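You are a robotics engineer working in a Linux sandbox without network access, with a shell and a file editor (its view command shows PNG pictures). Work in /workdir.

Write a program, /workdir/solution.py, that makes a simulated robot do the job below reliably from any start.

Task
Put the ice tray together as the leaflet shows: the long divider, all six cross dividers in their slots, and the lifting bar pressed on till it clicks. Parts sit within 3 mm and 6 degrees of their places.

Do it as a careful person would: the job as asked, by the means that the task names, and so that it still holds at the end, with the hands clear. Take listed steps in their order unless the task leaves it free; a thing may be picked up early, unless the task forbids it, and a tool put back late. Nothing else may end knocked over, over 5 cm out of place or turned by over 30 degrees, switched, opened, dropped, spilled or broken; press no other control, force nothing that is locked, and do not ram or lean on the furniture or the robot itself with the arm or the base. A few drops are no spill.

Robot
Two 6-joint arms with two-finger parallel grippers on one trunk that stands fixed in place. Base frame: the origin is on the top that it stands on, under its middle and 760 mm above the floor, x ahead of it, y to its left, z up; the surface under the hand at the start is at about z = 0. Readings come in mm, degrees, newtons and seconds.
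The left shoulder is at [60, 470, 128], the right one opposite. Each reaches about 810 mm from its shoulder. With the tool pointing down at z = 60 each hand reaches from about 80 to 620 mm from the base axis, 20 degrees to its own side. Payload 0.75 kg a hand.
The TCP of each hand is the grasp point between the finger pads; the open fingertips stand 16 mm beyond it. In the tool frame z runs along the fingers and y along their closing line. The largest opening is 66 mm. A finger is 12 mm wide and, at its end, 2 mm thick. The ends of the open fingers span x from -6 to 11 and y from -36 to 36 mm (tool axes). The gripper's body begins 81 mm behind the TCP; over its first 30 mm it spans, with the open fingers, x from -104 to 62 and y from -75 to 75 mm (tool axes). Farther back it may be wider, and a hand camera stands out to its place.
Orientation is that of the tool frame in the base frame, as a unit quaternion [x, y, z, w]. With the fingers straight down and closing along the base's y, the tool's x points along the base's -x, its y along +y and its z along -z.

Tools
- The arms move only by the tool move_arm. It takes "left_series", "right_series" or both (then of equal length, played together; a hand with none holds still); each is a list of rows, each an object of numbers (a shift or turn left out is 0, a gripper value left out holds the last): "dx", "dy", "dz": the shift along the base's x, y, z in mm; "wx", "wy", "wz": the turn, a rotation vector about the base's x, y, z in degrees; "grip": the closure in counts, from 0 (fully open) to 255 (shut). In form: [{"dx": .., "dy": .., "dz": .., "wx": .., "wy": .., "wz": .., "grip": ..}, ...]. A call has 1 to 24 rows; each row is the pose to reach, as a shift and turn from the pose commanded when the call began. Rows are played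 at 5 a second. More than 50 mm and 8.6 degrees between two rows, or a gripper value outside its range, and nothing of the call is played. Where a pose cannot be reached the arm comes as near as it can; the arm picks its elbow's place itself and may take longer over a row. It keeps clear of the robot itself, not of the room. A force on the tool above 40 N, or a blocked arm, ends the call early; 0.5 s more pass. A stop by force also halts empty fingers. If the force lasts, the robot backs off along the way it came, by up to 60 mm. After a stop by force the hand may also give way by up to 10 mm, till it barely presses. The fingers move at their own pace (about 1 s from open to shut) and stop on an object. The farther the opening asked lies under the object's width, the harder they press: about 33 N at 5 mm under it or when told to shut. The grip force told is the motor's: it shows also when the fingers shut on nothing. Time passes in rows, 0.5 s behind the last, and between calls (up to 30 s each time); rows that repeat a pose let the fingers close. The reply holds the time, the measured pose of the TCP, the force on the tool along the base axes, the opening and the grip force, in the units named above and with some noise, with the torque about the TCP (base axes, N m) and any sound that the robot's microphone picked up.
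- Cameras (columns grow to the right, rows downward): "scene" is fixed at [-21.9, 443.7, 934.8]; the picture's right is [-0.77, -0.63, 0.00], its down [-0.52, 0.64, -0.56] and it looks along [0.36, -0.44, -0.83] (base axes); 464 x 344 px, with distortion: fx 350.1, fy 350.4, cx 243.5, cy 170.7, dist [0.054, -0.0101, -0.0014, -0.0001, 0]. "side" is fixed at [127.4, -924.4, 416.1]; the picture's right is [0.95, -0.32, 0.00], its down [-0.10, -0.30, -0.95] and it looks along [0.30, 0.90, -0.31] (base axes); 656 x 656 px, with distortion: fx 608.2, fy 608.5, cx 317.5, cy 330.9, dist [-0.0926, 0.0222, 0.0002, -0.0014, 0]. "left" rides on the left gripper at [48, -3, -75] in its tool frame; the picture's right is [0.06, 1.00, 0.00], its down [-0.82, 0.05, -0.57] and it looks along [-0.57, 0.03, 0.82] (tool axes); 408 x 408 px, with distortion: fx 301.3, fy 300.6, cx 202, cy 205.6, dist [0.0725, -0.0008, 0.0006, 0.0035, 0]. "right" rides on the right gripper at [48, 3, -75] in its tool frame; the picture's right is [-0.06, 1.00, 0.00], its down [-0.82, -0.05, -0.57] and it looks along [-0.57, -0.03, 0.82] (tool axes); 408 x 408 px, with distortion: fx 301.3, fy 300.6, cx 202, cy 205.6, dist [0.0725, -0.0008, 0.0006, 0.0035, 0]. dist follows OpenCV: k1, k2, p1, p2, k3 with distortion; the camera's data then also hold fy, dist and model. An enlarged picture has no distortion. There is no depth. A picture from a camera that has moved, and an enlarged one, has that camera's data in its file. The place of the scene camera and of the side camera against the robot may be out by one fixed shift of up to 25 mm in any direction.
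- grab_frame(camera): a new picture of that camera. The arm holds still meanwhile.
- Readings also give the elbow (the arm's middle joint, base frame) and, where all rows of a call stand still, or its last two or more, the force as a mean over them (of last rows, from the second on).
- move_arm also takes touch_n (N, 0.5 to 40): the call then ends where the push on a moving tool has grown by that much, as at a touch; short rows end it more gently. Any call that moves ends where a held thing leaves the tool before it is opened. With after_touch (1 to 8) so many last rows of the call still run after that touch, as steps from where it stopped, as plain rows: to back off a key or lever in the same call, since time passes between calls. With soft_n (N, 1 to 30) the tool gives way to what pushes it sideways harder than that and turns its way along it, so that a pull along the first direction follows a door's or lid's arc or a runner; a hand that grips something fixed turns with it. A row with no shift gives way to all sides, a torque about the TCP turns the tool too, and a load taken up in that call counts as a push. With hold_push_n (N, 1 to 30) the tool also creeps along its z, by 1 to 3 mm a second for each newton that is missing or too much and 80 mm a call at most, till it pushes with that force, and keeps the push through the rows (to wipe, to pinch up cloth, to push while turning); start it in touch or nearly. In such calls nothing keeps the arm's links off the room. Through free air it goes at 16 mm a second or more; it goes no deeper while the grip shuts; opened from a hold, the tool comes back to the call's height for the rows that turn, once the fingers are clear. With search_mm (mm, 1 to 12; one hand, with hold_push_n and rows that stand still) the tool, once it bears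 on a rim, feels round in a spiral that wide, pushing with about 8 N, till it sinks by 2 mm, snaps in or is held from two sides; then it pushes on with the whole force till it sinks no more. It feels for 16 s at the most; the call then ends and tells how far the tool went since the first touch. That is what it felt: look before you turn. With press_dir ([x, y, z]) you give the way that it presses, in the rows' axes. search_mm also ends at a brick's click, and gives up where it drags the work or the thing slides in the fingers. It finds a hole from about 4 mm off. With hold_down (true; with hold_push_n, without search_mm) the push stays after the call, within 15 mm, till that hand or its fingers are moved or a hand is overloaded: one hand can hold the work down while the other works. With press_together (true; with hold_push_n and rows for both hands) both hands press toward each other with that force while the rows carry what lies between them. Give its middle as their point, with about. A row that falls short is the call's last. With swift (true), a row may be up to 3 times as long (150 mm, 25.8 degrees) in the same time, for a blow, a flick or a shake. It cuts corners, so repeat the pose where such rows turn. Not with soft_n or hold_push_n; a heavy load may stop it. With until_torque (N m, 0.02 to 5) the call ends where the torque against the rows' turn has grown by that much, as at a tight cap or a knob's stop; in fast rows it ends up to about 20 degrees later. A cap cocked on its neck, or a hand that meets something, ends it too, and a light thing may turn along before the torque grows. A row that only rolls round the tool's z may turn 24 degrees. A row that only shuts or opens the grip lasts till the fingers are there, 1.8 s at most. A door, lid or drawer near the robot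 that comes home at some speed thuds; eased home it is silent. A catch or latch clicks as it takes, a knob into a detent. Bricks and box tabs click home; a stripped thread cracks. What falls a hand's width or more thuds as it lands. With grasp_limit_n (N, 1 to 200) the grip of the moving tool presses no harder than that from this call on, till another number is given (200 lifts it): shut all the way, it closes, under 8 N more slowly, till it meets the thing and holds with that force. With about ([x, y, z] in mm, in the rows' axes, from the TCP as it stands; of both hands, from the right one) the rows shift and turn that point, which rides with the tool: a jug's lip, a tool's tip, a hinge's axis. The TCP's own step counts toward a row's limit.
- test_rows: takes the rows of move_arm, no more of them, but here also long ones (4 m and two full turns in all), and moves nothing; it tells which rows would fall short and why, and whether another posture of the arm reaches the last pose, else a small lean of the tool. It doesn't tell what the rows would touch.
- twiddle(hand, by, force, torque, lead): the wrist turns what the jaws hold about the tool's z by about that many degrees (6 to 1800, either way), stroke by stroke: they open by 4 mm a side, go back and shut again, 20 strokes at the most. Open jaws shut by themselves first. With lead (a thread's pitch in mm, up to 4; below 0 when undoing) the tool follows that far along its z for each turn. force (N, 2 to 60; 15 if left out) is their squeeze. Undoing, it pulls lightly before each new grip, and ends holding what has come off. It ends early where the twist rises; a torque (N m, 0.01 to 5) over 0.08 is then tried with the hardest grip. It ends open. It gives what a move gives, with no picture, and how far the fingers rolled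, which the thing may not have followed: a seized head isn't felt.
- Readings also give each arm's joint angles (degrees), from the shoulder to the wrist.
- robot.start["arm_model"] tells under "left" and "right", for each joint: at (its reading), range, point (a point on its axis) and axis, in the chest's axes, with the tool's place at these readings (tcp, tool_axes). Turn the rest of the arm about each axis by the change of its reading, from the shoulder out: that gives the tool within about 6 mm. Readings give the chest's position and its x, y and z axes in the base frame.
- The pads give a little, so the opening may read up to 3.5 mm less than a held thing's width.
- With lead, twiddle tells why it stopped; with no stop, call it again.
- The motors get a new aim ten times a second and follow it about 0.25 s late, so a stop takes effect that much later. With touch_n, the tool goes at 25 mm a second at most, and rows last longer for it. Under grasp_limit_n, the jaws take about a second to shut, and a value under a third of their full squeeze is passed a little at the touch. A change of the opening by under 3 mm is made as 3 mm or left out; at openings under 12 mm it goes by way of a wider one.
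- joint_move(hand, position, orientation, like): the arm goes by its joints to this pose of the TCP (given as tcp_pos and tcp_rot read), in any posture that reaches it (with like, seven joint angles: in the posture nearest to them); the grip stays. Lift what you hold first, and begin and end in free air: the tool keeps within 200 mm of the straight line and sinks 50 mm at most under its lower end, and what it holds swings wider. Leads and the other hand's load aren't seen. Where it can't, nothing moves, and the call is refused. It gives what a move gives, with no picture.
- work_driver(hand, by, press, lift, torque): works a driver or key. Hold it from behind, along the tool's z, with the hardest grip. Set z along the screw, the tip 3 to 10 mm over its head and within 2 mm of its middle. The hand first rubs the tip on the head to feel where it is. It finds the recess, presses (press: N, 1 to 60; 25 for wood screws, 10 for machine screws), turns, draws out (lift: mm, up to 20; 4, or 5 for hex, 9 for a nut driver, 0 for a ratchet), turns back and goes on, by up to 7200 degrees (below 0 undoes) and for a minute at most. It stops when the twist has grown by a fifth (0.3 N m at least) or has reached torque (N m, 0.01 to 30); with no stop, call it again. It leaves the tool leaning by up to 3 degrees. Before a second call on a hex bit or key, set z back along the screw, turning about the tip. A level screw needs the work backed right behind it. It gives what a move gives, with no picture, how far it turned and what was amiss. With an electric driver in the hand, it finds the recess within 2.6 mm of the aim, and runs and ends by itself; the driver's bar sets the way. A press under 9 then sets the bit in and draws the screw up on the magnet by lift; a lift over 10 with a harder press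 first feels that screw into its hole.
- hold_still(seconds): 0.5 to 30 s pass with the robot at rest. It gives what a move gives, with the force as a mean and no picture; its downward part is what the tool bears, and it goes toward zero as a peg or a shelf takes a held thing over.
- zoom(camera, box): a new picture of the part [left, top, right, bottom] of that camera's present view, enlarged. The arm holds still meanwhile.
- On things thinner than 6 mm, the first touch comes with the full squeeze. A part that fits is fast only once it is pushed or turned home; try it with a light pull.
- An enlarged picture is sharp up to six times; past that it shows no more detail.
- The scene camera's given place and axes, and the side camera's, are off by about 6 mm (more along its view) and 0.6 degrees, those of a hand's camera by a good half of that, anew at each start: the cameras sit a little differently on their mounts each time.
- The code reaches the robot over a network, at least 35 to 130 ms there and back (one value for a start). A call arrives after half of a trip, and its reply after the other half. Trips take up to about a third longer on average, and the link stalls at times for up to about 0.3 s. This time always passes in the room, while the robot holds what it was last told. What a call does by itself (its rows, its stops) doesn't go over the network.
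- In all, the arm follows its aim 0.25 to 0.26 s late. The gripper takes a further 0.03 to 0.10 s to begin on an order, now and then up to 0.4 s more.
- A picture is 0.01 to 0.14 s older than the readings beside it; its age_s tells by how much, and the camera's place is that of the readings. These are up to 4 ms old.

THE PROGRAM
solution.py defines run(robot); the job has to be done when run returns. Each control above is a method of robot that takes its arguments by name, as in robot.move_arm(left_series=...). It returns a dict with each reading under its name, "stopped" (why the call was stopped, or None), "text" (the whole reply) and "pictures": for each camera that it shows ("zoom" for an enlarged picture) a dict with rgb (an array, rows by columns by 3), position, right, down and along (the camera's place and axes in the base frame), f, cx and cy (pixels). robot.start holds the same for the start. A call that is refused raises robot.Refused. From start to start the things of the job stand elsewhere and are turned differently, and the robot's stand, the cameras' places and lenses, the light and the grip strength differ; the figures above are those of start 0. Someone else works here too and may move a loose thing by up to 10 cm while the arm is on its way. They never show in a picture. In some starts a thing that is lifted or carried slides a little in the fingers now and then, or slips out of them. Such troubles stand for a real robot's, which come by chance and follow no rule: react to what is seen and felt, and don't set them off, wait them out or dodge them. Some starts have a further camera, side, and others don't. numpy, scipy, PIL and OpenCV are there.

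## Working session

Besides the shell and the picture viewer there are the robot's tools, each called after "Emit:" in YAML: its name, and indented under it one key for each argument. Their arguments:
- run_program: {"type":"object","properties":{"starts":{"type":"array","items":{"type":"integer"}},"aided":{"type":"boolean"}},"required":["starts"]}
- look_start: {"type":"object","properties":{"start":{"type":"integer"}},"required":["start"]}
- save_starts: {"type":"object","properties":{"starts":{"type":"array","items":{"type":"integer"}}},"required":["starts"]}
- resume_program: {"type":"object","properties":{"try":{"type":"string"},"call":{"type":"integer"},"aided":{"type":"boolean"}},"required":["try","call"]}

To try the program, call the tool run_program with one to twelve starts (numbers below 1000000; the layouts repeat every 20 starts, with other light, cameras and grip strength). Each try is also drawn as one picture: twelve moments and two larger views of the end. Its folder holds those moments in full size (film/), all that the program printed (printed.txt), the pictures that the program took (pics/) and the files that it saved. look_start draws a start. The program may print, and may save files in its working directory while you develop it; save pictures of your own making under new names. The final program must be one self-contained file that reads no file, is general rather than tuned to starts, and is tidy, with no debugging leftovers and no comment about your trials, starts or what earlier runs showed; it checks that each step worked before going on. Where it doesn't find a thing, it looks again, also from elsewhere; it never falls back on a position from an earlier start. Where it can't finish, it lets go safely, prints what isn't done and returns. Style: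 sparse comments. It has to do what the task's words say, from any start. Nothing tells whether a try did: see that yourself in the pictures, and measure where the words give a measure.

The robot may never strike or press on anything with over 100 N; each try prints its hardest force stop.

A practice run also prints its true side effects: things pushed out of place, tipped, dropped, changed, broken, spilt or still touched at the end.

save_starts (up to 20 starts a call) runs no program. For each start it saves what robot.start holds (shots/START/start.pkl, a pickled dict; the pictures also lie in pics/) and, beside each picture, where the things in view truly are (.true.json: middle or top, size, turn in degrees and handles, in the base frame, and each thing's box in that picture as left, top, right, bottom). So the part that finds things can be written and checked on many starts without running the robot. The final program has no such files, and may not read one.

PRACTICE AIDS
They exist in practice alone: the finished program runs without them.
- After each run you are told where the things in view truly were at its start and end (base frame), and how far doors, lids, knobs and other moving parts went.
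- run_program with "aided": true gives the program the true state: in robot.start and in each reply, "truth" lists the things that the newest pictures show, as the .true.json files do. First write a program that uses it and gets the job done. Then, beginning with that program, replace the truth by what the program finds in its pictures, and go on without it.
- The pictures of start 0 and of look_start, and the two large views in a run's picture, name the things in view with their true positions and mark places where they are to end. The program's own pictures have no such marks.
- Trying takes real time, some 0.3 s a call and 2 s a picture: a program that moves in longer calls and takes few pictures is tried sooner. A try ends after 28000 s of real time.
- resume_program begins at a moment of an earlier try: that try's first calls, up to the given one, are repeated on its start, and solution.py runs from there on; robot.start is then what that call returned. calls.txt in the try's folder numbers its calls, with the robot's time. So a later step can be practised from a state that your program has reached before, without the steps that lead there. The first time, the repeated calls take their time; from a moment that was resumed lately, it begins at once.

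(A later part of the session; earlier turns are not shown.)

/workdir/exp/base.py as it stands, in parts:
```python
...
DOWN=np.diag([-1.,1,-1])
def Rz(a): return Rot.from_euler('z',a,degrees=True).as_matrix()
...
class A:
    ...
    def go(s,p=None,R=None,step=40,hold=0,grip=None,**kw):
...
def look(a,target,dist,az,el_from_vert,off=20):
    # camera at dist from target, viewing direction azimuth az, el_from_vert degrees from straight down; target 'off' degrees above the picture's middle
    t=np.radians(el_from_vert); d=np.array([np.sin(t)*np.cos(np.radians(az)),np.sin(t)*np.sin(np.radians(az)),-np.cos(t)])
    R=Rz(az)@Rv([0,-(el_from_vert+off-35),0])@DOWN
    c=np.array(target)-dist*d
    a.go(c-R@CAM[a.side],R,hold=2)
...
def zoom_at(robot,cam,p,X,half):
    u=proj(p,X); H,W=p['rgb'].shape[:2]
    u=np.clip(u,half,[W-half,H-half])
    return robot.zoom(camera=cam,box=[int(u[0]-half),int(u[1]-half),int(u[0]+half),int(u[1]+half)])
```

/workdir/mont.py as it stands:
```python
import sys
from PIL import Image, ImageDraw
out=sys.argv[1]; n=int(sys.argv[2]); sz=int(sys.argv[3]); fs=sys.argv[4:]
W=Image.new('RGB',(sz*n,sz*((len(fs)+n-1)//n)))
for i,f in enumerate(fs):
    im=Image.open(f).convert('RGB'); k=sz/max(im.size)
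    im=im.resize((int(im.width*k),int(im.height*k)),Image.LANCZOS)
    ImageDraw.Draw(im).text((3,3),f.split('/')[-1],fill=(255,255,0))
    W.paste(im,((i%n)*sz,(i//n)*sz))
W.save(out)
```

View /tmp/m.png

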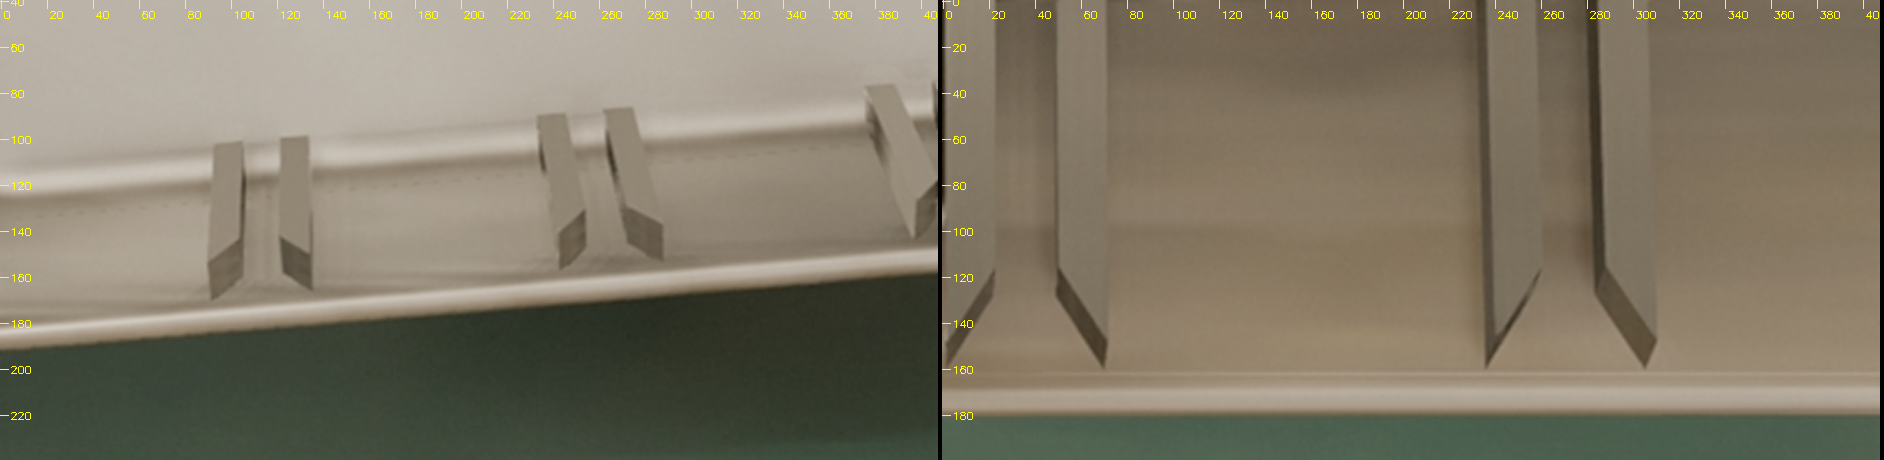

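View /tmp/m2.png

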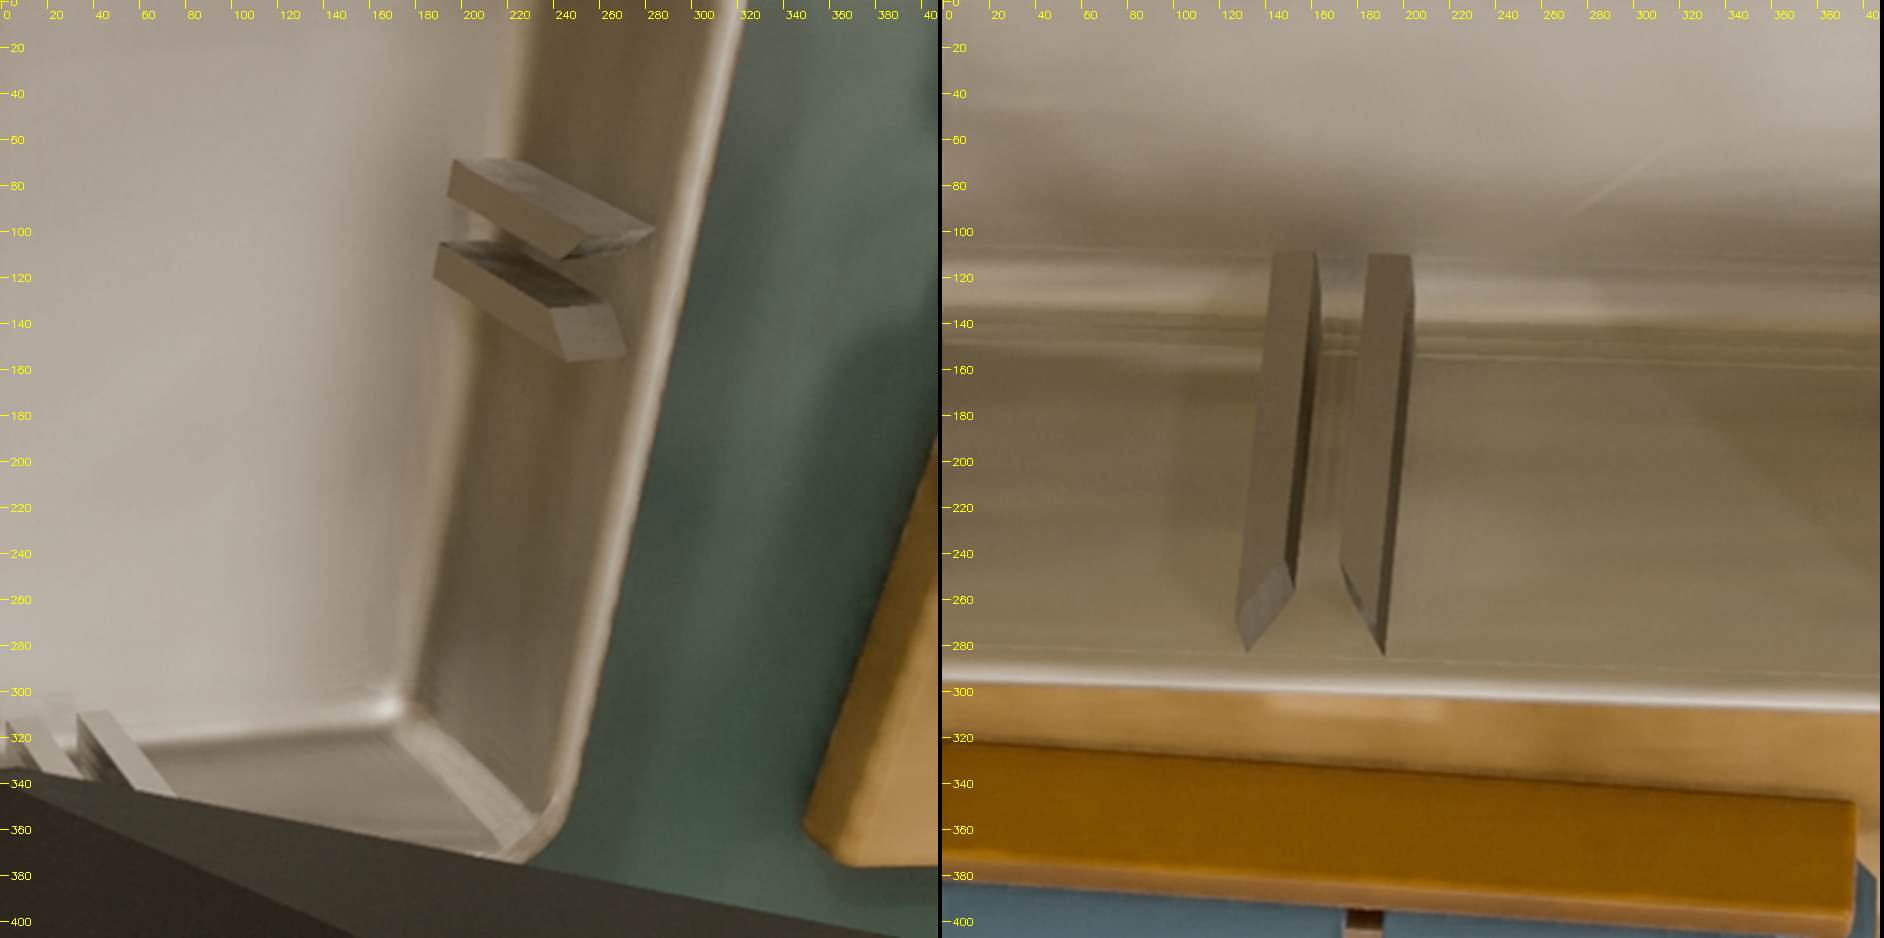

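```bash
cd /workdir; cat exp/base.py > solution.py; cat >> solution.py <<'E'
def run(robot):
    a=A(robot,'right'); b=A(robot,'left')
    a.go([330,0,130],Rz(90)@DOWN)
    for g in (0,100,200,255):
        a.go(grip=g); r=robot.zoom(camera='right',box=[0,0,408,408]); print(r['text'],a.gap,{k:v for k,v in r['pictures']['zoom'].items() if k!='rgb'})
    robot.grab_frame(camera='right')
    a.go([330,-20,130],Rz(0)@DOWN,grip=200)
    look(b,[330,-20,160],300,-90,80,8)
    p=robot.grab_frame(camera='left')['pictures']['left']
    zoom_at(robot,'left',p,[330,-20,160],80)
    a.go([330,-20,130],Rz(90)@DOWN,grip=200)
    p=robot.grab_frame(camera='left')['pictures']['left']
    zoom_at(robot,'left',p,[330,-20,160],80)
    p=robot.grab_frame(camera='side')['pictures']['side']
    zoom_at(robot,'side',p,[330,-20,160],60)
    r=robot.zoom(camera='right',box=[100,0,300,408]);print(r['text'],r['pictures']['zoom']['rgb'].shape)
    r=robot.zoom(camera='right',box=[-50,-50,100,100]);print(r['text'],{k:v for k,v in r['pictures']['zoom'].items() if k!='rgb'})
E
```

```text
(no output)
```

Emit:
run_program:
  starts: [0]

```text
start 0: the program crashed; ended at 17 s after 21 calls; force stops 0; side effects: none; picture: runs/007_start0/film.png
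truly, at the start (base frame, mm): ice tray middle [314.0, 22.0, 18.0], turned -86.0 degrees; long divider middle [334.0, -292.0, 31.0], turned -92.0 degrees; cross divider middle [308.0, 405.0, 34.0], turned 0.0 degrees; cross divider middle [308.0, 367.0, 34.0], turned 0.0 degrees; cross divider middle [308.0, 329.0, 34.0], turned 0.0 degrees; cross divider middle [308.0, 291.0, 34.0], turned 0.0 degrees; cross divider middle [308.0, 253.0, 34.0], turned 0.0 degrees; cross divider middle [308.0, 215.0, 34.0], turned 0.0 degrees; lifting bar middle [274.0, -290.0, 34.0], turned -92.0 degrees; divider rack middle [308.0, 310.0, 11.0], turned -90.0 degrees; crisper box middle [475.0, 606.0, 86.0], turned -90.0 degrees; nutcracker lever middle [667.0, 462.0, 200.0], turned to 100.0 degrees (shut 0.0, open 100.0); coffee mill crank middle [650.0, 36.0, 237.0], turned to 0.0 degrees (shut 0.0, open 360.0); drying board middle [304.0, -291.0, 11.0], turned -92.0 degrees; nutcracker middle [527.0, 462.0, 29.0], turned -90.0 degrees
truly, at the end (base frame, mm): ice tray middle [314.0, 22.0, 18.0], turned -86.0 degrees; long divider middle [334.0, -292.0, 31.0], turned -92.0 degrees; cross divider middle [308.0, 405.0, 34.0], turned 0.0 degrees; cross divider middle [308.0, 367.0, 34.0], turned 0.0 degrees; cross divider middle [308.0, 329.0, 34.0], turned 0.0 degrees; cross divider middle [308.0, 291.0, 34.0], turned 0.0 degrees; cross divider middle [308.0, 253.0, 34.0], turned 0.0 degrees; cross divider middle [308.0, 215.0, 34.0], turned 0.0 degrees; lifting bar middle [274.0, -290.0, 34.0], turned -92.0 degrees; divider rack middle [308.0, 310.0, 11.0], turned -90.0 degrees; drying board middle [304.0, -291.0, 11.0], turned -92.0 degrees; coffee mill crank middle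 [650.0, 36.0, 237.0], turned to 0.0 degrees (shut 0.0, open 360.0); nutcracker middle [527.0, 462.0, 29.0], turned -90.0 degrees; nutcracker lever middle [667.0, 462.0, 200.0], turned to 100.0 degrees (shut 0.0, open 100.0); ice tray leaflet middle [647.0, -317.0, 133.0], turned -90.0 degrees
truly, parts that move: nutcracker lever turns from 0 (shut) to 100 (open) degrees: 100 at the start, 100 to 100 on the way, 100 at the end; coffee mill crank turns from 0 (shut) to 360 (open) degrees: 0 at the start, 0 to 0 on the way, 0 at the end
1.03 times; it has an f, cx and cy of its own 66.1 {'position': array([328.4, -49.3, 207.7]), 'right': array([-1.  ,  0.06,  0.03]), 'down': array([0.07, 0.82, 0.56]), 'along': array([ 0.01,  0.56, -0.83]), 'f': 310.0, 'cx': 203.3, 'cy': 205.7, 'age_s': 0.026}
1.03 times; it has an f, cx and cy of its own 39.9 {'position': array([328.8, -49.1, 206.1]), 'right': array([-1.  ,  0.06,  0.03]), 'down': array([0.07, 0.82, 0.56]), 'along': array([ 0.  ,  0.57, -0.82]), 'f': 310.0, 'cx': 203.3, 'cy': 205.7, 'age_s': 0.032}
1.03 times; it has an f, cx and cy of its own 14.1 {'position': array([329.1, -49.6, 207.3]), 'right': array([-1.  ,  0.06,  0.03]), 'down': array([0.07, 0.82, 0.56]), 'along': array([ 0.  ,  0.56, -0.83]), 'f': 310.0, 'cx': 203.3, 'cy': 205.7, 'age_s': 0.038}
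1.03 times; it has an f, cx and cy of its own 0.0 {'position': array([329.3, -49.2, 205.3]), 'right': array([-1.  ,  0.06,  0.03]), 'down': array([0.07, 0.82, 0.56]), 'along': array([ 0.  ,  0.56, -0.83]), 'f': 310.0, 'cx': 203.3, 'cy': 205.7, 'age_s': 0.021}
1.03 times; it has an f, cx and cy of its own (408, 408, 3)
Traceback (most recent call last):
  File "solution.py", line 63, in run
    r=robot.zoom(camera='right',box=[-50,-50,100,100]);print(r['text'],{k:v for k,v in r['pictures']['zoom'].items() if k!='rgb'})
Refused: -50 is not a number from 0 to 408
```

```bash
cd /workdir; d=$(ls -d runs/* | tail -1); cat $d/printed.txt;  python3 mont.py /tmp/m.png 4 490 $(ls $d/pics/*.png | grep -v /000_)
```

```text
1.03 times; it has an f, cx and cy of its own 66.1 {'position': array([328.4, -49.3, 207.7]), 'right': array([-1.  ,  0.06,  0.03]), 'down': array([0.07, 0.82, 0.56]), 'along': array([ 0.01,  0.56, -0.83]), 'f': 310.0, 'cx': 203.3, 'cy': 205.7, 'age_s': 0.026}
1.03 times; it has an f, cx and cy of its own 39.9 {'position': array([328.8, -49.1, 206.1]), 'right': array([-1.  ,  0.06,  0.03]), 'down': array([0.07, 0.82, 0.56]), 'along': array([ 0.  ,  0.57, -0.82]), 'f': 310.0, 'cx': 203.3, 'cy': 205.7, 'age_s': 0.032}
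1.03 times; it has an f, cx and cy of its own 14.1 {'position': array([329.1, -49.6, 207.3]), 'right': array([-1.  ,  0.06,  0.03]), 'down': array([0.07, 0.82, 0.56]), 'along': array([ 0.  ,  0.56, -0.83]), 'f': 310.0, 'cx': 203.3, 'cy': 205.7, 'age_s': 0.038}
1.03 times; it has an f, cx and cy of its own 0.0 {'position': array([329.3, -49.2, 205.3]), 'right': array([-1.  ,  0.06,  0.03]), 'down': array([0.07, 0.82, 0.56]), 'along': array([ 0.  ,  0.56, -0.83]), 'f': 310.0, 'cx': 203.3, 'cy': 205.7, 'age_s': 0.021}
1.03 times; it has an f, cx and cy of its own (408, 408, 3)
Traceback (most recent call last):
  File "solution.py", line 63, in run
    r=robot.zoom(camera='right',box=[-50,-50,100,100]);print(r['text'],{k:v for k,v in r['pictures']['zoom'].items() if k!='rgb'})
Refused: -50 is not a number from 0 to 408
```

View /tmp/m.png

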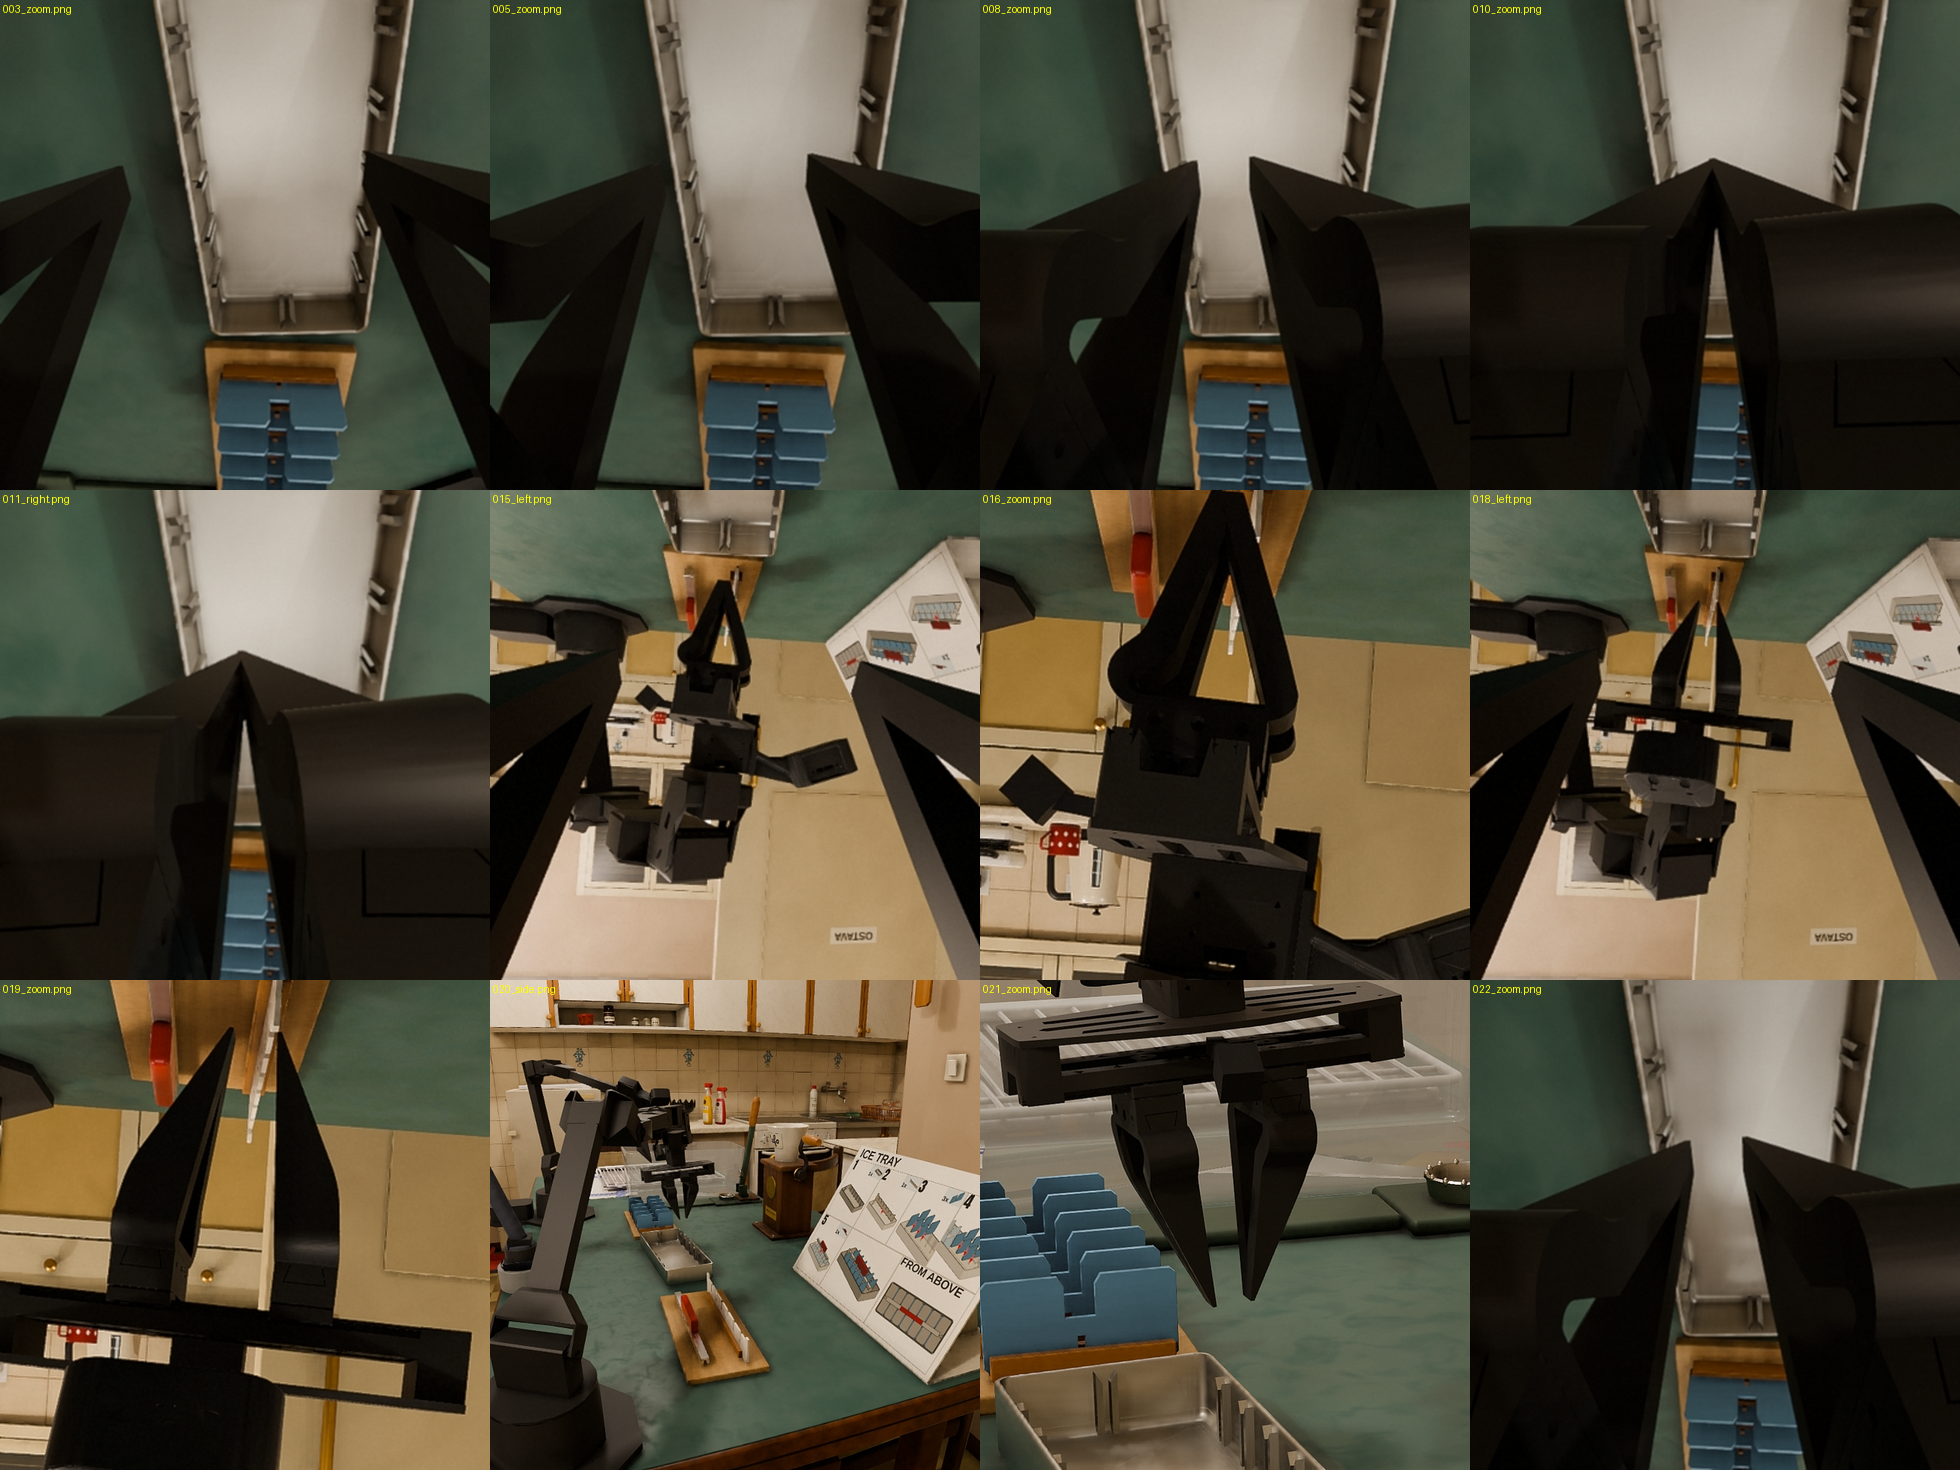

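```bash
cd /workdir; python3 mont.py /tmp/m.png 8 245 $(for s in $(seq 0 19); do echo shots/$s/pics/000_left.png shots/$((s+20))/pics/000_right.png; done)
```

```text
(no output)
```

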